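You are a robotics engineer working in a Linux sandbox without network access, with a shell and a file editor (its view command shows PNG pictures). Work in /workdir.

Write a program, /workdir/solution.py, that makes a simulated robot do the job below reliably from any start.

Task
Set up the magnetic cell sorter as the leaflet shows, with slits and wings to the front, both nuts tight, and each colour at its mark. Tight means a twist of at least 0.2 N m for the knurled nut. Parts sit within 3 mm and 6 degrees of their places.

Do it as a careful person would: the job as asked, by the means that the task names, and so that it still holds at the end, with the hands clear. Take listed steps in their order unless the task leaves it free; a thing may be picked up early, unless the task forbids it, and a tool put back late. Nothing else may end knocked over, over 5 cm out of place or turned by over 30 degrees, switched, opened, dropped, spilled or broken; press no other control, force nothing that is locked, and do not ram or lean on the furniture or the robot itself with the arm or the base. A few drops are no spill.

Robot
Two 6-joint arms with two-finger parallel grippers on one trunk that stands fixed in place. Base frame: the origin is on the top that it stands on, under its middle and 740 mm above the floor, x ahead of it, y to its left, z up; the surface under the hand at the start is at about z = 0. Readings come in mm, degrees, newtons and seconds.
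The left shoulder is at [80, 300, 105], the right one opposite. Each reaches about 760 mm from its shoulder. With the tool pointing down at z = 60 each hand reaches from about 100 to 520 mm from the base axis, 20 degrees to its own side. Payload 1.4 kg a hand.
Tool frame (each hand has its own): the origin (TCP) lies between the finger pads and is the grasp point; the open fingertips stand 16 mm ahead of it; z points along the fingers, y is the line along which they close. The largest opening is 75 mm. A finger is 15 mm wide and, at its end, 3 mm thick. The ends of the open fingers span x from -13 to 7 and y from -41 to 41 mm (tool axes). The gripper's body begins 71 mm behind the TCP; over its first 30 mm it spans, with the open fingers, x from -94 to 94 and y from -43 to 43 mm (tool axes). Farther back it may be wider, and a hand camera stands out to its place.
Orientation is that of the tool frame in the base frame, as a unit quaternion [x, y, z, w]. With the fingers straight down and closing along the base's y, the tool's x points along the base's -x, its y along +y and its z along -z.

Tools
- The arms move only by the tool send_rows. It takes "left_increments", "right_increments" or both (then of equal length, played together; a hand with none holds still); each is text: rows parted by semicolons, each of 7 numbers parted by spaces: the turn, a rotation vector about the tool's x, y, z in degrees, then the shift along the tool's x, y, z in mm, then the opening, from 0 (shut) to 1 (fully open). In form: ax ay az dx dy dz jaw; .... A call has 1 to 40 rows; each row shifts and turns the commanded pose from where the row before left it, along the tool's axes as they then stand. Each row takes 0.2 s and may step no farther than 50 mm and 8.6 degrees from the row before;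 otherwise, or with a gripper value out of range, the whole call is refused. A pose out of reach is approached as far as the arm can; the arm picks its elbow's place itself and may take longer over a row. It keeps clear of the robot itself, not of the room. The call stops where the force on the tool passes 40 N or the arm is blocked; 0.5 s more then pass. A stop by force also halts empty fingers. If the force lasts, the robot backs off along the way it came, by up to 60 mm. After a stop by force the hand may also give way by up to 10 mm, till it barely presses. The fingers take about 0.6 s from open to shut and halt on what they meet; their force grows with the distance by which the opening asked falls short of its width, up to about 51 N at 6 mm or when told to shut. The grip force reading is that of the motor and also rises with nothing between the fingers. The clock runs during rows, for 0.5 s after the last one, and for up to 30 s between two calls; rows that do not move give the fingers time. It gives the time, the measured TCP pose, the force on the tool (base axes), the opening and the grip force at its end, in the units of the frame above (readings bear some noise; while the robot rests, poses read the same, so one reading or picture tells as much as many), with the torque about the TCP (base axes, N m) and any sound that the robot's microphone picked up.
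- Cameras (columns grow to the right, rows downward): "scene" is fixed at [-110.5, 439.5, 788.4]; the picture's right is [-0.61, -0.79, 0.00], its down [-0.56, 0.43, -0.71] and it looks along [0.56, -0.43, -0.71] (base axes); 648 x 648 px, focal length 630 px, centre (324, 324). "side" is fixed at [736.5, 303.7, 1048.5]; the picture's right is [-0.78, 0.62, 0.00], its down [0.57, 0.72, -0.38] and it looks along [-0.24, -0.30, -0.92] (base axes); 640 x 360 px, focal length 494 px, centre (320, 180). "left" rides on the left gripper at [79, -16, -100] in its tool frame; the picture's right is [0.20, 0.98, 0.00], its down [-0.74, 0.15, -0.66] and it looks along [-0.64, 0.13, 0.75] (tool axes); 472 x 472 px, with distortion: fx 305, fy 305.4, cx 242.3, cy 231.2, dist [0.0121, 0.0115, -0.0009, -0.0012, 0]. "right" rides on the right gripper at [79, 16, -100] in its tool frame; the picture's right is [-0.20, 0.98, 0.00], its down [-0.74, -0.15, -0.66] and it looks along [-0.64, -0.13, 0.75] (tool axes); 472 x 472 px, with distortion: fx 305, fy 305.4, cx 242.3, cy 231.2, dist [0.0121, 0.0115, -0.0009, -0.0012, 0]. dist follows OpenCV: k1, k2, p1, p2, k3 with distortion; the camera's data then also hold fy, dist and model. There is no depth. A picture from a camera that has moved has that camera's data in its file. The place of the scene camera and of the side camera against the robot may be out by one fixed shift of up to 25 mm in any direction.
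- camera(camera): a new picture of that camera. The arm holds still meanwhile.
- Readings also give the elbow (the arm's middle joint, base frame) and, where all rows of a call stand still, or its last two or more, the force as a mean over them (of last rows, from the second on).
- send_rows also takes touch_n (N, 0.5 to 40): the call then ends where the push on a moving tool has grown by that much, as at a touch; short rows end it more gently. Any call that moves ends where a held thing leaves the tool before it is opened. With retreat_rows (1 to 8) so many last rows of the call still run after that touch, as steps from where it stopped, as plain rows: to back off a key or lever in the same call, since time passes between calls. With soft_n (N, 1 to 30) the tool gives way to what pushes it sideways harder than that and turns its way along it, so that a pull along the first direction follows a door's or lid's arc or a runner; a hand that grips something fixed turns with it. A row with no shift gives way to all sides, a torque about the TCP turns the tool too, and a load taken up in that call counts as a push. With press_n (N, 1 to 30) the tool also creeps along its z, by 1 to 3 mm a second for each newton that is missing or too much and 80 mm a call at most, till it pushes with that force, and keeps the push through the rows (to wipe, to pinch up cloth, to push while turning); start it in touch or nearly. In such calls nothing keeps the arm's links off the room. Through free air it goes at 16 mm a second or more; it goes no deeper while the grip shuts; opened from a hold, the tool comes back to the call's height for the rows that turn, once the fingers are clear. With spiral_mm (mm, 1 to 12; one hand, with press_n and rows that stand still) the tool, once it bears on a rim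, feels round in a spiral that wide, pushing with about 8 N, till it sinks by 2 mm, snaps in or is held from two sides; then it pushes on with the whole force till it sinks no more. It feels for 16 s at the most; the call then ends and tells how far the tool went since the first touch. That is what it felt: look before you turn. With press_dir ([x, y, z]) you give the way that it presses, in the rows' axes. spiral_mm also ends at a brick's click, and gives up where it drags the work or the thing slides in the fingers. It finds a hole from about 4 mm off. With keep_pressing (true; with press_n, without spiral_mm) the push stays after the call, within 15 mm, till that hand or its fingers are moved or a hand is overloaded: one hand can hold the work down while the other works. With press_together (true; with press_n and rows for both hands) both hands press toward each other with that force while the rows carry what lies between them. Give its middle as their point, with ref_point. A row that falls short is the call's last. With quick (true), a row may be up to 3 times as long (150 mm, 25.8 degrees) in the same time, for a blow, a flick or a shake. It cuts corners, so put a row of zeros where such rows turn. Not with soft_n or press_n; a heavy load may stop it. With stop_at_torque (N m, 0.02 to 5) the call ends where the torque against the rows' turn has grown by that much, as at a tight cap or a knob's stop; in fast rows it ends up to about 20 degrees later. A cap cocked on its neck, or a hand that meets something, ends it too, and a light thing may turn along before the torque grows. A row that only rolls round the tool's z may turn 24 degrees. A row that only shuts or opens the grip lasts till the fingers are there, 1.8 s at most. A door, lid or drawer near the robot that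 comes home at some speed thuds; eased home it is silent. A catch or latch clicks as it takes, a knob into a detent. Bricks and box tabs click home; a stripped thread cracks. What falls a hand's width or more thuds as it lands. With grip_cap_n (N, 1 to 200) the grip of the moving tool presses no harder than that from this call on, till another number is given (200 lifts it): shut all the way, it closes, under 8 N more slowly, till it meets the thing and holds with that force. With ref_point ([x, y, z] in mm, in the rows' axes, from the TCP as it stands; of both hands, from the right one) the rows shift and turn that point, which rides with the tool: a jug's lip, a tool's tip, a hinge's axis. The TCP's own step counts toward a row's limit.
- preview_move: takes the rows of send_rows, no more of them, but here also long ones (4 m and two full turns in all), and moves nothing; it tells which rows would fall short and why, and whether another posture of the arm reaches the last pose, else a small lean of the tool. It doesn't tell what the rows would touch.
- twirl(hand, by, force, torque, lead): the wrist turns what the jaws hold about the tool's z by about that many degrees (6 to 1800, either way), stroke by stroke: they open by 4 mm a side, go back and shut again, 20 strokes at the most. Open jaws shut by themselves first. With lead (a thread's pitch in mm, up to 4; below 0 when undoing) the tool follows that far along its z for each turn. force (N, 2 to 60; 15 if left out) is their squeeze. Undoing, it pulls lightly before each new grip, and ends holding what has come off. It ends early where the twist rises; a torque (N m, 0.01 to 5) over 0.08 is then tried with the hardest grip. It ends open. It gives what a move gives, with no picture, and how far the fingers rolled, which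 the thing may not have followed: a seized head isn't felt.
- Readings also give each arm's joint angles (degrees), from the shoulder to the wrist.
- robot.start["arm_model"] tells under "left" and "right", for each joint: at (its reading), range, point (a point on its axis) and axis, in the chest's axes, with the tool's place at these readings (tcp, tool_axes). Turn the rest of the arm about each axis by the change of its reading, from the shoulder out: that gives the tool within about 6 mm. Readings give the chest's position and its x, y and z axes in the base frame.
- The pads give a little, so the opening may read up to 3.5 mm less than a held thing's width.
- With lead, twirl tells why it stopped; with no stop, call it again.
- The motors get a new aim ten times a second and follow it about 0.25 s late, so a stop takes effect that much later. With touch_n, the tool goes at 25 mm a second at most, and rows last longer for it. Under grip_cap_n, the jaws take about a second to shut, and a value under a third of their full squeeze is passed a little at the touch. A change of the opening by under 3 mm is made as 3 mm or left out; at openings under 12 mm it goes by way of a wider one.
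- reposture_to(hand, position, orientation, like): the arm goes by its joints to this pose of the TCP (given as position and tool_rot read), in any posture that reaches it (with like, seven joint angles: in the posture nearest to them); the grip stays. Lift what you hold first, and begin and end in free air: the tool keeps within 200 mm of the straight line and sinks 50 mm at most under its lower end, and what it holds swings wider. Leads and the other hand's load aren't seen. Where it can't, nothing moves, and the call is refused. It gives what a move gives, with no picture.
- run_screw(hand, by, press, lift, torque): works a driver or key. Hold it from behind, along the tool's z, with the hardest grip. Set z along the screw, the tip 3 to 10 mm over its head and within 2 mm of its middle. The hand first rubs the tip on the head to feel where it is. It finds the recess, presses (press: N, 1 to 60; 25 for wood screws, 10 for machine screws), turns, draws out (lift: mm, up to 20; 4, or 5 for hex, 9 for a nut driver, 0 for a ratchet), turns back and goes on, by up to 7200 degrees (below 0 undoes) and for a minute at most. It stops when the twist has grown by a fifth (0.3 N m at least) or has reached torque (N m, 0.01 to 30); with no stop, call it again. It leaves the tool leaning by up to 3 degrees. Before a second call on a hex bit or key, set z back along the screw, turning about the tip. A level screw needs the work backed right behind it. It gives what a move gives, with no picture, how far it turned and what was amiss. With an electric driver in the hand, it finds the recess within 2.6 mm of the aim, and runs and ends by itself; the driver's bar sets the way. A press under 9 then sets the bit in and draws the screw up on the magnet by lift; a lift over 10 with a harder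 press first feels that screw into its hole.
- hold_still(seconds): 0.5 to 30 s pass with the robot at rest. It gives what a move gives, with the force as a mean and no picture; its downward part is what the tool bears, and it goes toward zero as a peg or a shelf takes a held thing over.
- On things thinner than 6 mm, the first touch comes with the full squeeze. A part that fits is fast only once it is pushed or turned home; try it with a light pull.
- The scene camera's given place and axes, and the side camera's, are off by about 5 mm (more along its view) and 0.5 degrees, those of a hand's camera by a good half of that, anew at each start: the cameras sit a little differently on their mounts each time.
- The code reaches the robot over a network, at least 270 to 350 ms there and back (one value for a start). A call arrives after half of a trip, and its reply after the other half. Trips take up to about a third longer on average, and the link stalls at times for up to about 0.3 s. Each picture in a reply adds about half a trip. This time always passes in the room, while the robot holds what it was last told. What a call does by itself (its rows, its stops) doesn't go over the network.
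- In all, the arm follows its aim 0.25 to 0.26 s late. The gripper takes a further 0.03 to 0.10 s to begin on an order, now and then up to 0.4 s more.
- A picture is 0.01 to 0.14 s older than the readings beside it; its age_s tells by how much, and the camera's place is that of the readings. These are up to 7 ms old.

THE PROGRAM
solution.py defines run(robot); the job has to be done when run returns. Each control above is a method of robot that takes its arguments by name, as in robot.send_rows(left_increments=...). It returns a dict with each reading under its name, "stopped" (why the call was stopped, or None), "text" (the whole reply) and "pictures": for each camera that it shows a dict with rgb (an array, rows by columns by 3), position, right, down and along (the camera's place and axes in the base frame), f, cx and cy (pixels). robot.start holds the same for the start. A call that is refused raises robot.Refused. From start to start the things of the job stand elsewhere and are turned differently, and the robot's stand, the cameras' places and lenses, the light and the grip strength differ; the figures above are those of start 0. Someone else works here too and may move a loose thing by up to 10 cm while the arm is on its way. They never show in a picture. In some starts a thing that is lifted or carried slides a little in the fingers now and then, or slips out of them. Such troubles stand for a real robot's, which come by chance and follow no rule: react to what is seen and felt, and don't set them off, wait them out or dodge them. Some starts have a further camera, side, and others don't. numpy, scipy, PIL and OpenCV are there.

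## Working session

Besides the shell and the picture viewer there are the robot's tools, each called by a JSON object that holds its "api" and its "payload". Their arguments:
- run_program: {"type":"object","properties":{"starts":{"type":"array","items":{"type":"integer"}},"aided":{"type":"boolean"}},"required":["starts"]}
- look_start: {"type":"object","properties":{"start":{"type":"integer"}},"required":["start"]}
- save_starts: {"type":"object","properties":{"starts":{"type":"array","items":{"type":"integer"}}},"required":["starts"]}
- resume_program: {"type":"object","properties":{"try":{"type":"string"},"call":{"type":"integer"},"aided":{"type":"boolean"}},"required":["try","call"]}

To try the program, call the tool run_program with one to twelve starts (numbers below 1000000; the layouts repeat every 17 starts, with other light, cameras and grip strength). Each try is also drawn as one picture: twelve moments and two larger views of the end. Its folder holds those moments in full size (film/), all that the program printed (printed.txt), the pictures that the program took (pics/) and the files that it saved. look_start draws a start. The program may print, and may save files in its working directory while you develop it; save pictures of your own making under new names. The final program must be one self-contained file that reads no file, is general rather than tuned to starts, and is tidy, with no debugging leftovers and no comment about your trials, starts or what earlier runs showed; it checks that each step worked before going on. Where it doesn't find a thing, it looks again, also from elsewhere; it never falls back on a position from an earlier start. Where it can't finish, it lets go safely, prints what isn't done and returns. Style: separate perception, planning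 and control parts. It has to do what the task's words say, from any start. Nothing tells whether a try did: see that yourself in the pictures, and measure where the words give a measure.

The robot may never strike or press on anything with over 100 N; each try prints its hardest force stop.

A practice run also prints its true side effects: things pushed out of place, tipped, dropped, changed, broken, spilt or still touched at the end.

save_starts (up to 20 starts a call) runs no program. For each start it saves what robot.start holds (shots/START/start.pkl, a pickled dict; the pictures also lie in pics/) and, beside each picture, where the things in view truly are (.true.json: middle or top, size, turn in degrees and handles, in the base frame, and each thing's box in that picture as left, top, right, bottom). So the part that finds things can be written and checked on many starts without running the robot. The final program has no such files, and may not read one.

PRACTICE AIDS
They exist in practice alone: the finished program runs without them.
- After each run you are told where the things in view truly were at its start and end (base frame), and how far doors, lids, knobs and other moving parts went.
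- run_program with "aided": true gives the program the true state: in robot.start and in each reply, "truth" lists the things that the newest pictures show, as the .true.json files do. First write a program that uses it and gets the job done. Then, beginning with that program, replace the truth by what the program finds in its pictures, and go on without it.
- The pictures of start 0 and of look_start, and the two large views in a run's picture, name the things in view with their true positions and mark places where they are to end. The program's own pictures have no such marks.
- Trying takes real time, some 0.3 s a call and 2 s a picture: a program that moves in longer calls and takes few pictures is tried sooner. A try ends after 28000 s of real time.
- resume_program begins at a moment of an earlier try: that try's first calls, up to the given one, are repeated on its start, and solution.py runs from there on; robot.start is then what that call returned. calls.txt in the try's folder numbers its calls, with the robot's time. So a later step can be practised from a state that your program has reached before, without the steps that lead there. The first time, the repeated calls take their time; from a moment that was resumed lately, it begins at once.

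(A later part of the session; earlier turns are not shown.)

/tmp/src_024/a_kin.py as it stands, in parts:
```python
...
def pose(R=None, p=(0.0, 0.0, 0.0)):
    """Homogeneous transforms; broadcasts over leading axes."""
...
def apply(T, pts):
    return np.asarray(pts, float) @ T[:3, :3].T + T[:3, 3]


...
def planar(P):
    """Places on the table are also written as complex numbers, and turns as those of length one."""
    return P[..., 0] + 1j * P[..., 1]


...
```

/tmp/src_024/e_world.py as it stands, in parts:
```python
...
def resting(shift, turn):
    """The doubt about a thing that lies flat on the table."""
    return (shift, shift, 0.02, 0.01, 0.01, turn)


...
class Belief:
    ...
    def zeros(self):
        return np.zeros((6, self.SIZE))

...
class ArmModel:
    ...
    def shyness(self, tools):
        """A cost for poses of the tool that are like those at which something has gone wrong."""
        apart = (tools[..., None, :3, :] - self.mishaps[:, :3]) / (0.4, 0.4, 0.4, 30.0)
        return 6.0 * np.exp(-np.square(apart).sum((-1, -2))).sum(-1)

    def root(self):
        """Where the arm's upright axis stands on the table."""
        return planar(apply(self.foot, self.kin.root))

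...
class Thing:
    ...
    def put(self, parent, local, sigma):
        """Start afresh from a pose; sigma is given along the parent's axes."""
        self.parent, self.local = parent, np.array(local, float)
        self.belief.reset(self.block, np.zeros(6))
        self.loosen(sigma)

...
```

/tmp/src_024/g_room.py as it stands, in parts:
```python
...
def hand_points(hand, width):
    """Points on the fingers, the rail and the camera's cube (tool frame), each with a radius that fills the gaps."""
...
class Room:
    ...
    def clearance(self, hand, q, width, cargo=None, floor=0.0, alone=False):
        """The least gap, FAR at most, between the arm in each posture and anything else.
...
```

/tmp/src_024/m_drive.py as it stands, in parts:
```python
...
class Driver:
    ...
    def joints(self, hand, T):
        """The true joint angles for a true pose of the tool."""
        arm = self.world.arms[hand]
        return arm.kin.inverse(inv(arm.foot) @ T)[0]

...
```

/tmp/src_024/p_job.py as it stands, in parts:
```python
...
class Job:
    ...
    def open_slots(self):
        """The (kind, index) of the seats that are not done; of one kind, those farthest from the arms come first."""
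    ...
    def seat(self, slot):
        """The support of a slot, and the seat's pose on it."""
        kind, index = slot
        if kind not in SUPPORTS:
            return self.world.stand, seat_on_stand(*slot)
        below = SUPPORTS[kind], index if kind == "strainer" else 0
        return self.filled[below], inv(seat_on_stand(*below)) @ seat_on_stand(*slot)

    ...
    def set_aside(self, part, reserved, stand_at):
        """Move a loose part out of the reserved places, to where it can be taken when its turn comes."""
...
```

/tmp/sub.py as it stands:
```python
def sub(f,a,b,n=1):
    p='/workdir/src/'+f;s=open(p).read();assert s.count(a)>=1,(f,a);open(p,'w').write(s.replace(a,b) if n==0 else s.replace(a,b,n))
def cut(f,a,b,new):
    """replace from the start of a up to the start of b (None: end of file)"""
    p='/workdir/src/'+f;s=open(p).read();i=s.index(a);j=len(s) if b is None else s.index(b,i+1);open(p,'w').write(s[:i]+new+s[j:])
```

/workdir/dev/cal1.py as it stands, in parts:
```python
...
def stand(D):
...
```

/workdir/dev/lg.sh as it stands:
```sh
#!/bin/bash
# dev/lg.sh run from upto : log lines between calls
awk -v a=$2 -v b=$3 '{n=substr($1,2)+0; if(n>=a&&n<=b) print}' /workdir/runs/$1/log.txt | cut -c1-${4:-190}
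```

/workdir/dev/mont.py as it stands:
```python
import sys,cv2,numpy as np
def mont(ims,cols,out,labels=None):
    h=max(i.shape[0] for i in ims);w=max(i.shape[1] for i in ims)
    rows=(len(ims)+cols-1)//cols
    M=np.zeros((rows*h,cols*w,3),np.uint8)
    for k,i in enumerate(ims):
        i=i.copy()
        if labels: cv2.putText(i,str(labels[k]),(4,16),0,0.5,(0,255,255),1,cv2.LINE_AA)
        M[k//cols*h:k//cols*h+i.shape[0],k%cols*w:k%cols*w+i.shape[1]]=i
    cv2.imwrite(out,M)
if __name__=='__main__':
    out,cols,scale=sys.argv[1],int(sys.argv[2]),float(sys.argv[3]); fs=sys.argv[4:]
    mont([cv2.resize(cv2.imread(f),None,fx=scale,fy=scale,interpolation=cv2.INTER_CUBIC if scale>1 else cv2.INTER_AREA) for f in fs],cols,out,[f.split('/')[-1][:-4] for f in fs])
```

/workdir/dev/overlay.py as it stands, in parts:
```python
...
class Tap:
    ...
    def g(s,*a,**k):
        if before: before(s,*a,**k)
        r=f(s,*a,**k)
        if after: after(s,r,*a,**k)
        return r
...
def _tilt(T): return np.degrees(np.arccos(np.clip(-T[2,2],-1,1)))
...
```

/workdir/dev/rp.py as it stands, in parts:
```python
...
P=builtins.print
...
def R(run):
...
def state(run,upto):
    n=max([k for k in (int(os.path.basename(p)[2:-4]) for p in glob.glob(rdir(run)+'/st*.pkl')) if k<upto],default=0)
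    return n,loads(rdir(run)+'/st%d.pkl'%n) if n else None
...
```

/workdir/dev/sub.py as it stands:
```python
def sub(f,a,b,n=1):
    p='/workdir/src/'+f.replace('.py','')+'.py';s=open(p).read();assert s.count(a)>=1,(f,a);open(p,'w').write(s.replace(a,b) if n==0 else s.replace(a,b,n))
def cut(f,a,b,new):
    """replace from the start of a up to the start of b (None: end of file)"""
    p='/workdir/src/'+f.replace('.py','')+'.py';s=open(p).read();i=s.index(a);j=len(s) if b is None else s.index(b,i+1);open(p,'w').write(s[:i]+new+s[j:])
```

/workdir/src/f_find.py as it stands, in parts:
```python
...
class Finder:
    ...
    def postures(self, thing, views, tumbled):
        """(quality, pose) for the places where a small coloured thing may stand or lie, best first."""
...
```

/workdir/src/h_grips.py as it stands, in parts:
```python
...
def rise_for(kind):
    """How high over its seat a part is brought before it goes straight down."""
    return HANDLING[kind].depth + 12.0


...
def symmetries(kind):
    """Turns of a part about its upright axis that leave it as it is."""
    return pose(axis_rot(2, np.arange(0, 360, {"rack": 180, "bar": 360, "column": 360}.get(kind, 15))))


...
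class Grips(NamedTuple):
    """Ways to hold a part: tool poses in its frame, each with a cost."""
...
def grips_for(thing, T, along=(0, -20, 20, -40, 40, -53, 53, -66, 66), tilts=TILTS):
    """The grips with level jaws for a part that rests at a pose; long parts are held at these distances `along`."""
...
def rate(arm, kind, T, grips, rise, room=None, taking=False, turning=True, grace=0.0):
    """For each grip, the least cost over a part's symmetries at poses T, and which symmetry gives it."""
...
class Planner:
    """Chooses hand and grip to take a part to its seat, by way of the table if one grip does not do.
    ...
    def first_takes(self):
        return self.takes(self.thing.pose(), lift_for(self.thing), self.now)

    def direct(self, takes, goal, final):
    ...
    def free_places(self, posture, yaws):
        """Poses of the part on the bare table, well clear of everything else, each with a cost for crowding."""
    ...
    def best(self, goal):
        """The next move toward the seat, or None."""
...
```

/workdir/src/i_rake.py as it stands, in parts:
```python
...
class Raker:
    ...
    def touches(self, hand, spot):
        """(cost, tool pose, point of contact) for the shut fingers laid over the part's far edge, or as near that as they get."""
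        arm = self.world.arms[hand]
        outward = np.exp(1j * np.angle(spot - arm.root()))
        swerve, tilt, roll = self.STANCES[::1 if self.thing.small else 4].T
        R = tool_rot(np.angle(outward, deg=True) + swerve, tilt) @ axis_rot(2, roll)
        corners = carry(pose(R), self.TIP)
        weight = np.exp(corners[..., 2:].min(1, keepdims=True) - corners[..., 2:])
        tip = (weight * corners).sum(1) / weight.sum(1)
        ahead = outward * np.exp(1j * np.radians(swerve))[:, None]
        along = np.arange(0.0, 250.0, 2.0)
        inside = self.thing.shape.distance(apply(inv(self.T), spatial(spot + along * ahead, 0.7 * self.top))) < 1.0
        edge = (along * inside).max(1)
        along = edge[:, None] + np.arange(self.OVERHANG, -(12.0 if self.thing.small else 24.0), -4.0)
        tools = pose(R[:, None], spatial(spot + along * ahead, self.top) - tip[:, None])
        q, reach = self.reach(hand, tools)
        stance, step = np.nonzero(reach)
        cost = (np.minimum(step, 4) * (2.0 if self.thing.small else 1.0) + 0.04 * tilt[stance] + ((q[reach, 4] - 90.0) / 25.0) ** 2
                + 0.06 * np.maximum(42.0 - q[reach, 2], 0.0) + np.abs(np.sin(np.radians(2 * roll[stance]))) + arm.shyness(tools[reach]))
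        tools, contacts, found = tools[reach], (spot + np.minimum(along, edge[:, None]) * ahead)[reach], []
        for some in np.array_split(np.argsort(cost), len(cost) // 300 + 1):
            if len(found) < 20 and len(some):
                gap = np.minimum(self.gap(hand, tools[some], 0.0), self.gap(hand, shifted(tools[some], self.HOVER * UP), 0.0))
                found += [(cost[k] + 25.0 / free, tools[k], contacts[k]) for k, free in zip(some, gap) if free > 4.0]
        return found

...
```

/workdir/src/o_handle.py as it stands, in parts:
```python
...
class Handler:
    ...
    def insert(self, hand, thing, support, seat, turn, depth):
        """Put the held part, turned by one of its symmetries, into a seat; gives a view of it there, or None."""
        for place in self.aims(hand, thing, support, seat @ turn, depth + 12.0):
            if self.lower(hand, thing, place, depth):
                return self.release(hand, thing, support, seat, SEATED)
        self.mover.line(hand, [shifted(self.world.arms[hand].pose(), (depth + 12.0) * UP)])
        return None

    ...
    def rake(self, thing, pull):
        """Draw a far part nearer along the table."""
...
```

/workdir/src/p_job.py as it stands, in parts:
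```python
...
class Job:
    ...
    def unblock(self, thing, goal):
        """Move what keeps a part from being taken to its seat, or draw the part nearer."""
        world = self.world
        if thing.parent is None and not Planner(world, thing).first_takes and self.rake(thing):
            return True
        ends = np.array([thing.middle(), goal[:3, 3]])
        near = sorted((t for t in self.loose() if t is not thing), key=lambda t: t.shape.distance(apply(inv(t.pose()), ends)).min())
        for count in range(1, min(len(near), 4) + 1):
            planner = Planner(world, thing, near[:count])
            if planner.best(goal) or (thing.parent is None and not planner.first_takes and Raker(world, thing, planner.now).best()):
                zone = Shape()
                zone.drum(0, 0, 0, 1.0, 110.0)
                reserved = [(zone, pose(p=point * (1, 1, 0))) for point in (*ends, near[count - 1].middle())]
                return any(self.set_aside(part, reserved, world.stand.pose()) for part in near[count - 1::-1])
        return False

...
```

```bash
cd /workdir; python3 - <<'E'
import sys;sys.path.insert(0,'dev')
from sub import sub,cut
sub('a_kin','HANDS = ("left", "right")\n','ERECT = 0.9     # an axis that rises more than this stands upright\nHANDS = ("left", "right")\n')
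E
cat > /tmp/a.py <<'E'
exec(open('/workdir/dev/rp.py').read())
for run,n in (('024_start31',514),('024_start32',570),('024_start27',663)):
    k,J=state(run,n);w=J.world;nut=[t for t in w.nuts if not t.seated][0];T=nut.pose()
    slot=J.open_slots()[0];sup,seat=J.seat(slot);goal=sup.pose()@seat
    t0=time.time()
    for it in range(4):
        T=nut.pose()
        p=Planner(w,nut);P(run,k,T[:3,3],T[:3,2],'takes',{h:(len(g.cost),g.cost.min().round(1)) for h,(g,_) in p.first_takes.items()},'r',[abs(planar(T[:3,3])-a.root()).round() for a in w.arms.values()])
        m=p.best(goal)
        if m is None: P(' none');break
        P('  move',m.hand,round(m.cost,1),m.final,'take tilt',round(_tilt(T@m.grip)),'put tilt',round(_tilt(m.goal@m.grip)),m.goal[:3,3],m.goal[:3,2],'%.1fs'%(time.time()-t0))
        if m.final: break
        nut.put(None,m.goal,resting(1,1))
E
OMP_NUM_THREADS=1 python3 /tmp/a.py
```

```text
024_start31 513 [ 594.   -123.56    5.85] [ 0.68 -0.06  0.73] takes {'right': (5, np.float64(2.3))} r [np.float64(682.0), np.float64(563.0)]
  move right 9.1 False take tilt 47 put tilt 47 [465.03 127.72   5.85] [0.62 0.28 0.73] 1.7s
024_start31 513 [465.03 127.72   5.85] [0.62 0.28 0.73] takes {'left': (11, np.float64(1.3)), 'right': (4, np.float64(1.6))} r [np.float64(441.0), np.float64(590.0)]
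  move left 4.1 True take tilt 30 put tilt 73 [ 329.23 -280.3   148.78] [ 0. -0.  1.] 1.8s
024_start32 569 [ 613.95 -130.89    4.24] [ 0.68 -0.15  0.71] takes {'right': (3, np.float64(1.7))} r [np.float64(702.0), np.float64(575.0)]
  move right 8.3 False take tilt 35 put tilt 35 [434.66  38.34   4.24] [0.67 0.21 0.71] 2.0s
024_start32 569 [434.66  38.34   4.24] [0.67 0.21 0.71] takes {'left': (13, np.float64(1.4)), 'right': (8, np.float64(1.2))} r [np.float64(458.0), np.float64(500.0)]
  move left 3.8 True take tilt 25 put tilt 69 [ 332.33 -250.07  148.69] [ 0. -0.  1.] 2.1s
024_start27 662 [653.33 -68.52  15.47] [-0.02  0.01 -1.  ] takes {'right': (3, np.float64(2.2))} r [np.float64(693.0), np.float64(621.0)]
 none
```

```bash
cd /workdir; cat > /tmp/a.py <<'E'
exec(open('/workdir/dev/rp.py').read())
run,n='024_start27',663
k,J=state(run,n);w=J.world;nut=[t for t in w.nuts if not t.seated][0];T=nut.pose()
slot=J.open_slots()[0];sup,seat=J.seat(slot);goal=sup.pose()@seat
self=Planner(w,nut)
for posture,yaws in self.postures():
    places,cr=self.free_places(posture,yaws)
    g=grips_for(nut,posture)
    P('posture',posture[:3,2],len(places),'grips',len(g.cost),sorted(set(round(np.degrees(np.arccos(-x[2,2]))) for x in g.poses)))
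    for hand,(some,_) in self.first_takes.items():
        c=rate(w.arms[hand],'nut',places,Grips(some.poses[:60],None),30.)[0];P('  first',hand,np.isfinite(c).any(1).sum())
    for h,a in w.arms.items():
        c=rate(a,'nut',places,g,30.)[0];P('  take',h,np.isfinite(c).sum(0))
        P('  end',h,rate(a,'nut',goal,g,rise_for('nut'),self.later)[0].round(1))
E
OMP_NUM_THREADS=1 python3 /tmp/a.py
```

```text
posture [0. 0. 1.] 205 grips 15 [0, 8, 10, 15, 20, 25, 28, 30, 35, 36, 40, 42, 44, 47]
  first right 0
  take left [125 122 111 105  93  84  79  88 100 111 127 144 158 169 176]
  end left [inf inf inf inf inf inf inf inf inf inf inf 1.6 1.2 1.2 1.2]
  take right [161 155 151 143 134 120 117 128 139 150 161 170 178 182 184]
  end right [inf inf inf inf inf inf inf 1.6 1.3 1.2 1.2 1.2 1.2 1.2 1.2]
posture [-0.02  0.01 -1.  ] 204 grips 15 [132, 135, 139, 144, 145, 149, 153, 154, 159, 161, 164, 171, 179]
  first right 188
  take left [122 117 111 102  91  80  78  88 100 113 127 144 160 170 177]
  end left [inf inf inf inf inf inf inf inf inf inf inf inf inf inf inf]
  take right [160 156 150 143 134 122 118 129 140 152 165 170 179 182 184]
  end right [inf inf inf inf inf inf inf inf inf inf inf inf inf inf inf]
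posture [1. 0. 0.] 450 grips 30 [43, 46, 48, 50, 54, 55, 60, 62, 65, 70, 75, 80, 82, 90, 98, 100, 105, 110, 115, 118, 120, 125, 126, 130, 132, 134, 137]
  first right 119
  take left [ 65  76  76  81  87  99 109 111 112 116 127 130 132 136 137  70  78  88  95 108 112 116 117 119 124 130 133 142 151 146]
  end left [1.2 1.2 1.2 1.3 1.3 2.1 inf inf inf inf inf inf inf inf inf inf inf inf inf inf inf inf inf inf inf inf inf inf inf inf]
  take right [130 134 151 165 170 174 171 170 170 166 170 171 164 163 156 122 129 138 146 155 170 170 164 162 165 167 165 163 161 161]
  end right [1.2 1.2 2.  inf inf inf inf inf inf inf inf inf inf inf inf inf inf inf inf inf inf inf inf inf inf inf inf inf inf inf]
```

```bash
cd /workdir; cat > /tmp/a.py <<'E'
exec(open('/workdir/dev/rp.py').read())
run,n='024_start27',663
k,J=state(run,n);w=J.world;nut=[t for t in w.nuts if not t.seated][0];T=nut.pose()
slot=J.open_slots()[0];sup,seat=J.seat(slot);goal=sup.pose()@seat
self=Planner(w,nut)
places,cr=self.free_places(*self.postures()[2])
some,turns=self.first_takes['right'];P([round(np.degrees(np.arccos(-x[2,2]))) for x in some.poses],some.poses[:,:3,3])
c,turn=rate(w.arms['right'],'nut',places,Grips(some.poses[:60],None),30.);ok=np.flatnonzero(np.isfinite(c).any(1))
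n=0
for i in ok[:8]:
    j=c[i].argmin();tool=places[i]@symmetries('nut')[turn[i,j]]@some.poses[j];q=J.drive.joints('right',tool)
    pts,g=hand_points('right',35);X=apply(tool,pts)
    P(places[i][:3,3],round(_tilt(tool)),q,'gap',self.table.clearance('right',q,35.,floor=6.,alone=True).round(1),'low',X[:,2].min().round(1),pts[X[:,2].argmin()],self.direct(self.first_takes,places[i],False) is not None)
P(sum(self.direct(self.first_takes,places[i],False) is not None for i in ok))
E
OMP_NUM_THREADS=1 python3 /tmp/a.py
```

```text
[135, 132, 139] [[ 5.29 10.59 -1.88]
 [ 5.68 11.4  -1.5 ]
 [ 4.78  9.54 -2.31]]
[ 252.   -170.     13.08] 46 [  80.18   -9.14  158.92   32.52  134.73 -103.22] gap -5.9 low -2.6 [-87.  -50.5 -62. ] False
[ 252.   -140.     13.08] 46 [  81.81   -1.38  152.37   32.91  134.64 -100.93] gap -24.2 low -2.6 [-87.  -50.5 -62. ] False
[ 72.   -50.    13.08] 42 [121.6   21.15 121.37  59.53 124.96 -49.41] gap -691.2 low 8.0 [-7.5 20.5 15.3] False
[ 174.   -326.93   13.08] 42 [-40.76  18.99 130.36  72.52  80.84  18.49] gap -93.6 low 8.0 [-7.5 20.5 15.3] False
[ 234.   -176.93   13.08] 42 [ -0.53  15.99 132.51  60.06  56.83  53.56] gap 3.0 low 8.0 [-7.5 20.5 15.3] True
[ 470.   -298.     13.08] 43 [-21.37  40.41  92.1   56.97  48.39  61.94] gap -84.4 low 3.7 [-87.  -50.5 -62. ] False
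[500.   -28.    13.08] 42 [ 16.09  45.42  83.59  41.82  49.04 112.28] gap 9.0 low 8.0 [-7.5 20.5 15.3] True
[ 166.   -296.93   13.08] 49 [-83.57   6.27 153.84  63.    66.5   30.  ] gap -91.6 low -4.8 [-87.   50.5 -62. ] False
14
```

```bash
cd /workdir; python3 - <<'E'
import sys;sys.path.insert(0,'dev')
from sub import sub,cut
sub('h_grips','for _ in range(45):','for _ in range(250):')
E
cat > /tmp/a.py <<'E'
exec(open('/workdir/dev/rp.py').read())
for run,n in (('024_start27',663),):
    k,J=state(run,n);w=J.world;nut=[t for t in w.nuts if not t.seated][0];T=nut.pose()
    slot=J.open_slots()[0];sup,seat=J.seat(slot);goal=sup.pose()@seat
    t0=time.time()
    for it in range(4):
        T=nut.pose()
        p=Planner(w,nut);P(run,k,T[:3,3],T[:3,2],'takes',{h:(len(g.cost),g.cost.min().round(1)) for h,(g,_) in p.first_takes.items()},'r',[abs(planar(T[:3,3])-a.root()).round() for a in w.arms.values()])
        m=p.best(goal)
        if m is None: P(' none',time.time()-t0);break
        P('  move',m.hand,round(m.cost,1),m.final,'take tilt',round(_tilt(T@m.grip)),'put tilt',round(_tilt(m.goal@m.grip)),m.goal[:3,3],m.goal[:3,2],'%.1fs'%(time.time()-t0))
        if m.final: break
        nut.put(None,m.goal,resting(1,1))
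E
OMP_NUM_THREADS=1 python3 /tmp/a.py
```

```text
024_start27 662 [653.33 -68.52  15.47] [-0.02  0.01 -1.  ] takes {'right': (3, np.float64(2.2))} r [np.float64(693.0), np.float64(621.0)]
  move right 16.1 False take tilt 44 put tilt 44 [590.14   9.95  15.47] [-0.02  0.01 -1.  ] 19.8s
024_start27 662 [590.14   9.95  15.47] [-0.02  0.01 -1.  ] takes {'left': (4, np.float64(1.6)), 'right': (4, np.float64(1.6))} r [np.float64(599.0), np.float64(599.0)]
  move left 11.7 False take tilt 46 put tilt 44 [264.   226.93  13.08] [-0.5  -0.87  0.  ] 21.7s
024_start27 662 [264.   226.93  13.08] [-0.5  -0.87  0.  ] takes {'left': (19, np.float64(1.5)), 'right': (3, np.float64(1.3))} r [np.float64(211.0), np.float64(557.0)]
  move left 4.5 True take tilt 10 put tilt 80 [ 379.34 -117.68  148.75] [ 0. -0.  1.] 21.8s
```

```bash
cd /workdir; grep -n "nut" runs/024_start24/log.txt | grep -v "look" | cut -c1-150 | head -50; sed -n '/^def longest_stroke/,$p' src/j_stand.py src/k_vantage.py | head -60
```

```text
51:[133 284s] >> Drawing the nut nearer.
52:[133 284s]  rake right nut tip tilt 56 (733 -61) 0 -> (673 -62) 0
60:[151 322s]  locate nut True (730 -65 15) yaw -179 up 0.01 err(-57 -0 7)
61:[151 322s] >> Drawing the nut nearer.
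62:[151 322s]  rake right nut tip tilt 59 (730 -65) -179 -> (671 -74) -179
70:[168 363s]  locate nut True (714 -70 12) yaw -105 up 0.02 err(-67 -13 4)
71:[168 363s] >> Drawing the nut nearer.
72:[168 363s]  rake right nut tip tilt 56 (714 -70) -105 -> (537 -104) -105
88:[201 422s]  locate nut True (532 -108 12) yaw -106 up 0.00 err(-250 -51 4)
101:[221 466s] >> Drawing the nut nearer.
102:[221 466s]  rake right nut tip tilt 68 (782 -62) 0 -> (743 -59) 0
111:[242 510s]  locate nut True (778 -62 12) yaw 173 up 0.01 err(5 1 -2) TILT 90
112:[242 510s] >> Drawing the nut nearer.
113:[242 510s]  rake right nut tip tilt 62 (778 -62) 173 -> (738 -64) 173
122:[261 551s]  locate nut True (746 -58 16) yaw 82 up -1.00 err(4 2 0) TILT 180
134:[280 597s] >> Drawing the nut nearer.
135:[280 597s]  rake right nut tip tilt 64 (746 -58) 82 -> (586 -48) 82
143:[299 635s]  locate nut True (722 -61 16) yaw -20 up -1.00 err(4 2 -0) TILT 180
144:[299 635s] >> Drawing the nut nearer.
145:[299 635s]  rake left nut tip tilt 64 (722 -61) -20 -> (617 -3) -20
158:[331 694s]  locate nut True (627 -6 15) yaw 57 up -1.00 err(4 1 -1) TILT 180
230:[556 1074s] >> Laying the nut down for another grip.
231:[556 1074s]  grasp right nut (529 -116 12) tilt 20 grip (-7 -0 13) q (19 51 57 62 73 -54)
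235:[566 1094s]  lay nut (108 108) yaw -75
238:[575 1109s] >> Taking the nut.
239:[575 1109s]  grasp left nut (110 104 12) tilt 10 grip (-7 0 11) q (78 8 122 60 89 4)
244:[594 1150s] >> Tightening the nut.
286:[748 1478s] >> Laying the nut down for another grip.
287:[748 1478s]  grasp right nut (627 -5 7) tilt 47 grip (12 -6 -2) q (27 53 63 18 90 -0)
290:[757 1496s]  lay nut (256 -283) yaw 135
295:[771 1520s] >> Trouble: the nut is not where it was expected.
300:[779 1532s]  locate nut True (248 -279 -0) yaw -0 up 1.00 err(6 1 -0)
301:[779 1532s] >> Taking the nut.
302:[779 1532s]  grasp left nut (248 -279 8) tilt 35 grip (-2 6 18) q (73 56 50 40 88 -1)
307:[798 1578s] >> Tightening the nut.
def longest_stroke(arm, place, grip, room=None, heights=(-7.0, 18.0)):
    """The headings at which the longest clockwise stroke on a nut begins and ends."""
    headings = np.angle(planar(place) - arm.root(), deg=True) + np.arange(112.0, -113.0, -4.0)
    tools = turned_about(place, grip, headings)
    q, slack = arm.kin.inverse(inv(arm.foot) @ np.stack([shifted(tools, (0, 0, z)) for z in heights]))
    ok = slack.min(0) > 6.0
    if room is not None and ok.any():
        ok[ok] = room.clearance(arm.hand, q[0, ok], 38.0, alone=True) > 2.0
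    ends = np.flatnonzero(np.diff(np.concatenate([[0], ok, [0]]))).reshape(-1, 2)
    first, last = max(ends, key=lambda run: run[1] - run[0], default=(0, 1))
    return headings[first], headings[last - 1]


class Fitness:
    """How hard it is to fit all parts, for any pose of the stand. It is tabled by each seat's distance and turn."""

    RADII, TURNS, WORST = np.arange(180.0, 700.0, 20.0), np.arange(0.0, 361.0, 12.0), 80.0
    SAMPLES = {"rack": ((0,), 1.0), "tube": ((0, 3), 1.0), "bar": ((0,), 2.0), "nut": ((0, 1), 1.0),
               "column": ((0, 3), 1.0), "strainer": ((0, 3), 1.0)}

    def __init__(self, world):
        self.world, self.tables = world, {}
        movable = [thing for thing in world.things if thing.kind in ("stand", *ORDER) and thing.kind != "column"]
        rooms = {column: Room(world, [column, *movable]) for column in world.columns if column.known}
        for hand, arm in world.arms.items():
            for kind in ORDER:
                thing = next(t for t in world.things if t.kind == kind)
                grips = self.between_posts(hand) if kind == "rack" else grips_for(thing, np.eye(4), (0, -40, 40), TILTS[TILTS >= 0])
                turns = self.TURNS if kind in ("rack", "bar", "column") else np.zeros(1)
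                seats = shifted(lying_at(arm.root() + self.RADII[:, None], np.exp(1j * np.radians(turns))),
                                seat_on_stand(kind)[2, 3] * UP)
                if kind == "column":
                    taking = np.array([rate(arm, kind, column.pose(), grips, lift_for(column), room, True)[0]
                                       for column, room in rooms.items()] or [0.0])
                    grips = grips.cheapest(np.minimum(taking, taking.min(0) + 4.0).mean(0), 160)[0]
                if kind == "nut":
                    arcs = [max(np.subtract(*longest_stroke(arm, T[0, :3, 3], grip)) for grip in grips.poses) for T in seats]
                    cost = 400.0 / (np.array(arcs)[:, None] + 1.0)
                else:
                    cost = (rate(arm, kind, seats, grips, rise_for(kind), turning=thing.small)[0] + grips.cost).min(-1, initial=np.inf)
                cost = np.broadcast_to(np.minimum(cost, self.WORST), (len(self.RADII), len(self.TURNS)))
                self.tables[hand, kind] = 0.7 * cost + 0.3 * maximum_filter(cost, 3, mode=("nearest", "wrap"))

    def between_posts(self, hand):
        """The grips on the rack with which the hand fits between the stand's posts."""
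        grips, (points, girth) = grips_for(self.world.rack, np.eye(4)), hand_points(hand, 47)
        tools = np.stack([shifted(seat_on_stand("rack") @ grips.poses, (0, 0, z)) for z in (0, rise_for("rack"))])
        gap = (self.world.stand.shape.distance(carry(tools, points)) - girth).min((0, 2))
        return grips.cheapest(np.where(gap > 4.0, 8.0 / np.maximum(gap, 4.0), np.inf), 90)[0]

    def __call__(self, place, turn):
        total = 0.0
        for kind, (indices, weight) in self.SAMPLES.items():
            for index in indices:
                seat, costs = place + turn * planar(seat_on_stand(kind, index)[:3, 3]), []
                for hand, arm in self.world.arms.items():
                    out = seat - arm.root()
                    at = [(np.abs(out) - self.RADII[0]) / 20.0, np.angle(turn / out, deg=True) % 360.0 / 12.0]
                    costs.append(map_coordinates(self.tables[hand, kind], at, order=1, cval=self.WORST))
                total = total + weight * np.min(costs, 0)
```

```bash
cd /workdir; python3 - <<'E'
import sys;sys.path.insert(0,'dev')
from sub import sub,cut
cut('i_rake','        cost = (np.minimum(step, 4)','        tools, contacts, found =','''        if self.thing.small:    # it tumbles unless the flat of the finger lies over all of it, nearly level
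            cost = 2.5 * np.minimum(step, 4) + (0.6 * np.maximum(55.0 - tilt, 0.0) + 4.0 * np.cos(np.radians(roll)) ** 2)[stance]
        else:
            cost = np.minimum(step, 4) + np.abs(np.sin(np.radians(2 * roll)))[stance]
        cost = (cost + 0.04 * tilt[stance] + ((q[reach, 4] - 90.0) / 25.0) ** 2 + 0.06 * np.maximum(42.0 - q[reach, 2], 0.0)
                + arm.shyness(tools[reach]))
''')
sub('p_job','''        if thing.parent is None and not Planner(world, thing).first_takes and self.rake(thing):
            return True
        ends''','''        if thing.parent is None and not Planner(world, thing).first_takes and self.rake(thing):
            return True
        ends''')
sub('p_job','''                return any(self.set_aside(part, reserved, world.stand.pose()) for part in near[count - 1::-1])
        return False''','''                return any(self.set_aside(part, reserved, world.stand.pose()) for part in near[count - 1::-1])
        return thing.parent is None and self.rake(thing)''')
E
grep -h "rake .* nut" runs/024_start*/log.txt | wc -l; for s in 17 20 22 23 25 27 28 30 31 32 33; do echo "== $s"; grep -h "rake \|locate nut\|scraped" runs/024_start$s/log.txt | cut -c1-140; done
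```

```text
28
== 17
[34 68s]  rake left rack tip tilt 47 (683 93) 60 -> (597 132) 133
[55 119s]   scraped (572 128) 110 err(10 -6 -0) yaw 179 F (4 -2 0)
[79 172s]  rake right nut tip tilt 59 (706 -127) -0 -> (672 -107) -0
[92 198s]   scraped (665 -105) 0 err(5 -4 -0) F (6 3 -0)
[99 211s]  locate nut True (667 -105 -0) yaw 0 up 1.00 err(7 -3 -0)
== 20
[33 63s]  rake left bar tip tilt 70 (767 39) 175 -> (685 82) 153
[51 122s]  rake left bar tip tilt 62 (754 45) 174 -> (704 59) 159
[68 159s]  rake left bar tip tilt 70 (753 44) 174 -> (689 146) 174
[79 177s]   scraped (743 61) 174 err(-1 14 0) yaw -1 F (-2 1 0)
[86 188s]  rake left bar tip tilt 66 (745 49) 175 -> (696 76) 162
[105 226s]  rake right nut tip tilt 52 (708 -115) 0 -> (628 -116) 0
[117 251s]   scraped (684 -131) -0 err(4 2 -0) F (-14 -5 -1)
[125 268s]  locate nut True (683 -128 0) yaw -0 up 1.00 err(46 -92 0)
== 22
[32 65s]  rake left bar tip tilt 64 (789 66) -80 -> (687 111) -34
[51 128s]  rake left bar tip tilt 70 (785 68) -79 -> (701 102) -37
[69 169s]  rake left bar tip tilt 52 (769 72) -71 -> (664 187) -33
[81 190s]   scraped (753 85) -57 err(1 4 -0) yaw -0 F (-7 1 0)
[89 206s]  rake left bar tip tilt 47 (750 85) -57 -> (670 147) -27
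[107 236s]  rake right nut tip tilt 66 (754 -140) -0 -> (695 -86) -0
[117 261s]   scraped (749 -130) 0 err(-4 13 -0) F (-7 -3 -0)
[124 279s]  locate nut True (754 -138 0) yaw 0 up 1.00 err(1 5 0)
[124 279s]  rake right nut tip tilt 64 (754 -138) 0 -> (675 -121) 0
[139 306s]   scraped (715 -129) 0 err(-17 27 -3) TILT 45 F (2 1 0)
[146 320s]  locate nut True (731 -156 6) yaw 80 up 0.71 err(-0 6 1) TILT 45
[146 320s]  rake right nut tip tilt 62 (731 -156) 80 -> (651 -152) 80
[155 340s]   scraped (731 -155) 80 err(1 19 3) F (3 1 0)
[162 355s]  locate nut True (730 -163 17) yaw -141 up -1.00 err(-1 5 1)
[162 355s]  rake right nut tip tilt 59 (730 -163) -141 -> (673 -144) -141
[175 380s]   scraped (730 -164) -141 err(-1 6 1) F (5 1 1)
[182 394s]  locate nut True (731 -164 -0) yaw -0 up 1.00 err(-0 6 -0)
[221 487s]  rake right nut tip tilt 59 (731 -164) -0 -> (671 -164) -0
[231 510s]   scraped (725 -160) 0 err(-7 10 -0) F (5 2 1)
[238 524s]  locate nut True (732 -164 -0) yaw -0 up 1.00 err(-0 6 -0)
[238 524s]  rake right nut tip tilt 59 (732 -164) -0 -> (672 -163) -0
[247 545s]   scraped (725 -158) 0 err(-8 11 -0) F (-10 -4 -0)
[254 559s]  locate nut True (732 -163 -0) yaw 0 up 1.00 err(-1 6 -0)
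[254 559s]  rake right nut tip tilt 56 (732 -163) 0 -> (692 -156) 0
[266 583s]   scraped (692 -156) -0 err(7 8 -0) F (-3 -3 -0)
[273 597s]  locate nut True (683 -158 0) yaw -0 up 1.00 err(-2 6 0)
[273 597s]  rake right nut tip tilt 52 (683 -158) -0 -> (624 -156) -0
[285 619s]   scraped (603 -157) -0 err(-9 5 -0) F (2 -0 -0)
[292 629s]  locate nut True (611 -157 -0) yaw 0 up 1.00 err(-1 5 -0)
== 23
[74 183s]  rake right nut tip tilt 70 (765 -89) 0 -> (705 -91) 0
[85 208s]   scraped (764 -89) 0 err(28 8 -0) F (-7 -3 -2)
[92 224s]  locate nut True (740 -93 -0) yaw 0 up 1.00 err(4 4 -0)
[92 224s]  rake right nut tip tilt 62 (740 -93) 0 -> (662 -111) 0
[106 250s]   scraped (667 -103) -0 err(-1 8 -0) F (-6 -3 -0)
[113 262s]  locate nut True (672 -107 -0) yaw 0 up 1.00 err(4 4 -0)
== 25
[33 66s]  rake right nut tip tilt 52 (692 -75) -0 -> (636 -95) -0
[49 114s]   scraped (640 -92) 0 err(-123 -53 -0) F (3 1 -1)
[56 127s]  locate nut True (603 -107 -0) yaw -0 up 1.00 err(-160 -68 -0)
[56 127s]  rake right nut tip tilt 66 (766 -38) 0 -> (726 -42) 0
[66 150s]   scraped (722 -43) 0 err(5 3 -0) F (1 1 -2)
[73 169s]  locate nut True (721 -45 -0) yaw -0 up 1.00 err(4 1 -0)
[73 169s]  rake right nut tip tilt 52 (721 -45) -0 -> (662 -36) -0
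[87 196s]   scraped (655 -42) 0 err(5 2 0) F (5 2 -0)
[94 209s]  locate nut True (655 -42 -0) yaw -0 up 1.00 err(5 2 -0)
== 27
[34 66s]  rake right nut tip tilt 52 (727 -78) 0 -> (687 -79) 0
[44 107s]   scraped (684 -83) 0 err(-5 4 -0) F (0 1 -0)
[51 120s]  locate nut True (684 -84 -0) yaw 0 up 1.00 err(-5 3 -0)
[127 291s]  locate nut True (617 -75 -0) yaw 0 up 1.00 err(-72 12 -0)
[600 1228s]  locate nut True (652 -68 -0) yaw -0 up 1.00 err(-6 1 -0) TILT 180
[610 1249s]  locate nut True (653 -67 16) yaw 48 up -1.00 err(-5 1 0) TILT 180
[618 1273s]  locate nut True (657 -65 15) yaw -50 up -1.00 err(-1 4 -1) TILT 180
== 28
[33 65s]  rake left rack tip tilt 42 (724 73) 111 -> (618 112) 179
[50 113s]   scraped (640 72) 145 err(-2 3 -0) yaw 179 F (-5 1 -0)
[57 126s]  rake right nut tip tilt 47 (723 -109) -0 -> (683 -110) -0
[69 152s]   scraped (673 -115) 0 err(11 -1 -0) F (-1 -0 -1)
[76 164s]  locate nut True (663 -109 -0) yaw 0 up 1.00 err(1 5 -0)
[582 1174s]  locate nut True (667 -72 -0) yaw -0 up 1.00 err(184 -177 -142)
== 30
[220 406s]  locate nut True (406 27 -0) yaw -0 up 1.00 err(-3 4 -0)
== 31
[32 64s]  rake left rack tip tilt 70 (787 52) 159 -> (720 185) 113
[54 118s]   scraped (723 192) 152 err(5 -0 -0) yaw 0 F (1 0 -0)
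[61 131s]  rake right blue strainer tip tilt 52 (162 302) -0 -> (181 267) -0
[74 160s]   scraped (179 262) -0 err(23 219 -0) F (1 1 -0)
[79 168s]  rake right nut tip tilt 42 (705 -93) 0 -> (612 -128) 0
[96 200s]   scraped (603 -130) -0 err(9 -4 -3) TILT 37 F (4 1 0)
[103 213s]  locate nut True (603 -125 -0) yaw -0 up 1.00 err(9 1 -3) TILT 37
[292 579s]  locate nut True (603 -124 -0) yaw -0 up 1.00 err(9 2 -3) TILT 37
[337 661s]  locate nut True (594 -123 6) yaw -6 up 0.73 err(5 2 1) TILT 37
[513 1039s]  locate nut True (514 -216 141) yaw -161 up 1.00 err(-82 -90 138) TILT 45
[521 1055s]  locate nut True (514 -216 141) yaw -161 up 1.00 err(-82 -90 138) TILT 45
[529 1071s]  locate nut True (514 -217 141) yaw -161 up 1.00 err(-82 -91 138) TILT 45
[538 1086s]  locate nut True (514 -217 141) yaw -161 up 1.00 err(-82 -91 138) TILT 45
[546 1100s]  locate nut True (514 -217 141) yaw -161 up 1.00 err(-82 -91 138) TILT 45
[555 1115s]  locate nut True (514 -217 141) yaw -161 up 1.00 err(-82 -91 138) TILT 45
[563 1132s]  locate nut True (514 -217 141) yaw -161 up 1.00 err(-82 -91 138) TILT 45
[571 1148s]  locate nut True (514 -217 141) yaw -161 up 1.00 err(-82 -91 138) TILT 45
[579 1163s]  locate nut True (514 -217 141) yaw -161 up 1.00 err(-82 -91 138) TILT 45
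[588 1180s]  locate nut True (514 -217 141) yaw -161 up 1.00 err(-82 -91 138) TILT 45
== 32
[32 63s]  rake right bar tip tilt 47 (727 -12) -168 -> (696 -25) -157
[49 117s]  rake left bar tip tilt 62 (735 -17) -162 -> (682 -15) -178
[57 136s]   scraped (735 -17) -162 err(63 1 -0) yaw 2 F (-1 0 -1)
[349 666s]  locate nut True (631 -123 -0) yaw -0 up 1.00 err(-47 6 -0)
[542 1040s]  rake right nut tip tilt 47 (680 -124) 0 -> (640 -130) 0
[552 1056s]   scraped (649 -130) 0 err(34 5 -3) TILT 45 F (-8 -2 -1)
[561 1076s]  locate nut True (613 -130 5) yaw -12 up 0.70 err(4 4 -1) TILT 45
[569 1100s]  locate nut True (614 -131 4) yaw -13 up 0.71 err(4 3 -1) TILT 45
[578 1118s]  locate nut True (613 -130 5) yaw -13 up 0.70 err(3 4 -1) TILT 45
[586 1136s]  locate nut True (613 -129 5) yaw -12 up 0.71 err(3 4 -0) TILT 45
[594 1154s]  locate nut True (613 -130 5) yaw -13 up 0.70 err(4 4 -1) TILT 45
[602 1171s]  locate nut True (613 -130 5) yaw -12 up 0.71 err(3 4 -0) TILT 45
[610 1189s]  locate nut True (613 -130 5) yaw -13 up 0.71 err(3 4 -0) TILT 45
[618 1208s]  locate nut True (613 -130 5) yaw -13 up 0.71 err(3 4 -0) TILT 45
[627 1226s]  locate nut True (613 -130 5) yaw -13 up 0.71 err(3 4 -0) TILT 45
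[635 1245s]  locate nut True (613 -130 5) yaw -13 up 0.72 err(4 4 -0) TILT 45
[643 1263s]  locate nut True (613 -130 5) yaw -13 up 0.71 err(3 4 -0) TILT 45
== 33
[34 65s]  rake left bar tip tilt 62 (761 17) 0 -> (664 67) -29
[52 121s]  rake left bar gripped tilt 44 (737 27) -6 -> (678 81) -6
[71 163s]  rake right nut tip tilt 66 (763 -37) -0 -> (704 -42) -0
[88 195s]   scraped (707 -47) -0 err(-2 -1 -0) F (1 2 0)
[96 208s]  locate nut True (707 -48 -0) yaw -0 up 1.00 err(-2 -1 -0)
[96 208s]  rake right nut tip tilt 52 (707 -48) -0 -> (648 -62) -0
[109 233s]   scraped (645 -68) -0 err(-2 -1 0) F (-5 -2 -1)
[116 246s]  locate nut True (646 -68 -0) yaw 0 up 1.00 err(-1 -1 -0)
```

```bash
cd /workdir; dev/lg.sh 024_start20 33 105 170; cat > /tmp/a.py <<'E'
exec(open('/workdir/dev/rp.py').read())
for run,a,b in (('024_start20',42,50),('024_start33',43,51)):
    L=R(run)
    for n in range(a,b):
        name,kw,r=L[n]
        if name=='camera': P(n,'camera');continue
        rows=kw.get('left_increments') or kw.get('right_increments') or ''
        A=np.array([[float(x) for x in s.split()] for s in rows.split(';')]) if rows else np.zeros((1,7))
        P(n,name,len(A),A[:,:6].sum(0),'|',r['left_position'],r['left_wrist_force'],r['left_joint angles'],r['stopped'])
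E
OMP_NUM_THREADS=1 python3 /tmp/a.py
```

```text
[33 63s] survey: unknown [] stand err(3 2 0) yaw 0 rack err(2 2 -0) yaw 1 bar err(2 2 -0) yaw 0 lying []
[33 63s] >> Drawing the bar nearer.
[33 63s]  rake left bar tip tilt 70 (767 39) 175 -> (685 82) 153
[36 90s]   look left seen 0 missed [] | bar None err(2 2 -0) yaw 0 stand None err(3 2 0) yaw 0
[39 98s] STOP stopped in row 3 (left hand): the arm was blocked (hand on something outside); the commanded pose is now the measured one
[40 101s] STOP stopped in row 8 (left hand): the arm was blocked (hand on something outside); the commanded pose is now the measured one
[40 101s] >> Trouble: stopped in row 8 (left hand): the arm was blocked (hand on something outside); the commanded pose is now the measured one.
[44 107s]   look scene seen 15 missed ['bar'] | bar False err(14 -2 -0) yaw 1 stand True err(3 2 0) yaw 0
[45 107s]   look side seen 18 missed [] | bar True err(13 -2 -0) yaw 1 stand True err(3 2 0) yaw 0
[48 112s]   look left seen 1 missed [] | bar True err(4 3 -0) yaw 0 stand None err(3 2 0) yaw 0
[51 122s]   look right seen 2 missed [] | bar True err(1 4 -0) yaw 0 stand None err(3 2 0) yaw 0
[51 122s]  locate bar True (754 45 -0) yaw 174 up 1.00 err(1 4 -0) yaw 0
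[51 122s] >> Drawing the bar nearer.
[51 122s]  rake left bar tip tilt 62 (754 45) 174 -> (704 59) 159
[54 133s]   look left seen 2 missed [] | bar True err(1 2 0) yaw 1 stand None err(3 2 0) yaw 0
[57 139s] STOP stopped in row 3 (left hand): the arm was blocked (hand on something outside); the commanded pose is now the measured one
[58 142s] STOP stopped in row 9 (left hand): the arm was blocked (hand on something outside); the commanded pose is now the measured one
[58 142s] >> Trouble: stopped in row 9 (left hand): the arm was blocked (hand on something outside); the commanded pose is now the measured one.
[62 147s]   look scene seen 13 missed [] | bar True err(3 2 0) yaw 1 stand True err(3 2 0) yaw 0
[63 147s]   look side seen 19 missed ['blue tube'] | bar True err(3 2 0) yaw 0 stand True err(3 2 0) yaw 0
[66 151s]   look left seen 1 missed [] | bar True err(1 3 0) yaw 0 stand None err(3 2 0) yaw 0
[68 159s]   look left seen 5 missed [] | bar True err(2 2 0) yaw 0 stand True err(3 2 0) yaw 0
[68 159s]  locate bar True (753 44 0) yaw 174 up 1.00 err(2 2 0) yaw 0
[68 159s] >> Drawing the bar nearer.
[68 159s]  rake left bar tip tilt 70 (753 44) 174 -> (689 146) 174
[71 163s]   look left seen 4 missed [] | bar True err(3 2 0) yaw 0 stand None err(3 2 0) yaw 0
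[76 173s]   look left seen 1 missed [] | bar None err(-2 16 0) yaw 0 stand None err(3 2 0) yaw 0
[78 176s]   look left seen 1 missed ['bar'] | bar False err(-12 31 0) yaw -1 stand None err(3 2 0) yaw 0
[79 177s]   scraped (743 61) 174 err(-1 14 0) yaw -1 F (-2 1 0)
[81 180s]   look scene seen 19 missed [] | bar True err(1 3 0) yaw 0 stand True err(3 2 0) yaw 0
[82 180s]   look side seen 20 missed [] | bar True err(1 3 0) yaw 0 stand True err(3 2 0) yaw 0
[84 184s]   look left seen 5 missed [] | bar True err(1 3 -0) yaw 0 stand True err(3 2 0) yaw 0
[86 188s]   look left seen 4 missed [] | bar True err(1 2 0) yaw 0 stand None err(3 2 0) yaw 0
[86 188s]  locate bar True (745 49 0) yaw 175 up 1.00 err(1 2 0) yaw 0
[86 188s] >> Drawing the bar nearer.
[86 188s]  rake left bar tip tilt 66 (745 49) 175 -> (696 76) 162
[88 194s]   look left seen 1 missed [] | bar True err(0 2 0) yaw 0 stand None err(3 2 0) yaw 0
[92 203s] STOP stopped in row 3 (left hand): the arm was blocked (hand on something outside); the commanded pose is now the measured one
[93 206s] STOP stopped in row 8 (left hand): the arm was blocked (hand on something outside); the commanded pose is now the measured one
[93 206s] >> Trouble: stopped in row 8 (left hand): the arm was blocked (hand on something outside); the commanded pose is now the measured one.
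[97 210s]   look scene seen 12 missed ['bar'] | bar False err(25 -13 0) yaw 3 stand True err(3 2 0) yaw 0
[98 210s]   look side seen 18 missed ['bar'] | bar False err(24 -13 0) yaw 3 stand True err(3 2 0) yaw 0
[101 215s]   look left seen 0 missed ['bar'] | bar False err(24 -13 0) yaw 3 stand None err(3 2 0) yaw 0
[105 226s]   look right seen 2 missed ['bar'] | bar False err(25 -13 0) yaw 3 stand None err(3 2 0) yaw 0
[105 226s]  locate bar True (722 65 -0) yaw 172 up 1.00 err(2 3 -0) yaw -0
[105 226s] >> Drawing the nut nearer.
[105 226s]  rake right nut tip tilt 52 (708 -115) 0 -> (628 -116) 0
42 send_rows 1 [0. 0. 0. 0. 0. 0.] | [722.8, 31.6, 53.5] [-0.1, 0.5, -0.6] [15.5, 65.9, 0.0, 54.1, -7.9, 76.4, 83.6] None
43 send_rows 7 [  1.19   0.25   0.07  -0.78 -62.93 -23.85] | [721.7, 32.7, 91.5] [2.3, -0.3, -1.4] [15.4, 63.4, 0.0, 47.9, 3.3, 76.4, 83.3] None
44 camera
45 camera
46 reposture_to 1 [0. 0. 0. 0. 0. 0.] | [721.4, 32.6, 90.4] [-3.7, 1.4, -0.4] [15.5, 63.5, 0.0, 47.9, 3.2, 76.4, 83.4] None
47 send_rows 10 [-13.79   5.12   3.91 -43.48  25.17 -64.6 ] | [685.9, 105.7, 89.3] [5.3, -0.8, -0.1] [8.6, 58.7, 0.0, 45.1, 27.9, 68.8, 71.1] None
48 camera
49 send_rows 21 [ -13.45  -26.33   70.21  -54.63  -26.21 -549.08] | [320.1, 301.1, 455.0] [0.1, -0.6, -0.4] [-0.5, -8.8, 0.0, 42.5, 83.2, 89.4, -1.3] None
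43 send_rows 1 [0. 0. 0. 0. 0. 0.] | [710.0, 19.0, 53.4] [1.9, -1.8, 0.5] [26.2, 61.4, 0.0, 55.2, 3.7, 86.9, -90.8] None
44 send_rows 7 [  0.55  -0.26   0.3    1.95  32.51 -53.36] | [685.5, 34.8, 88.7] [6.6, -3.3, -1.2] [25.8, 51.9, 0.0, 62.4, 9.1, 86.5, -90.8] None
45 camera
46 camera
47 reposture_to 1 [0. 0. 0. 0. 0. 0.] | [685.0, 34.8, 86.8] [-1.9, 0.2, 0.2] [25.9, 51.9, 0.0, 62.6, 9.1, 86.5, -90.8] None
48 send_rows 4 [  5.1   -4.51   5.83  31.29  18.77 -27.6 ] | [691.0, 68.4, 109.0] [-4.7, 1.4, -3.1] [21.1, 51.8, 0.0, 53.4, 24.9, 79.1, -99.6] None
49 camera
50 send_rows 22 [ -26.59   14.24 -110.9   125.66  119.39 -565.24] | [319.5, 305.6, 457.8] [-0.3, -0.4, 1.5] [-0.1, -8.9, 0.0, 42.3, 82.9, 91.7, -0.3] None
```

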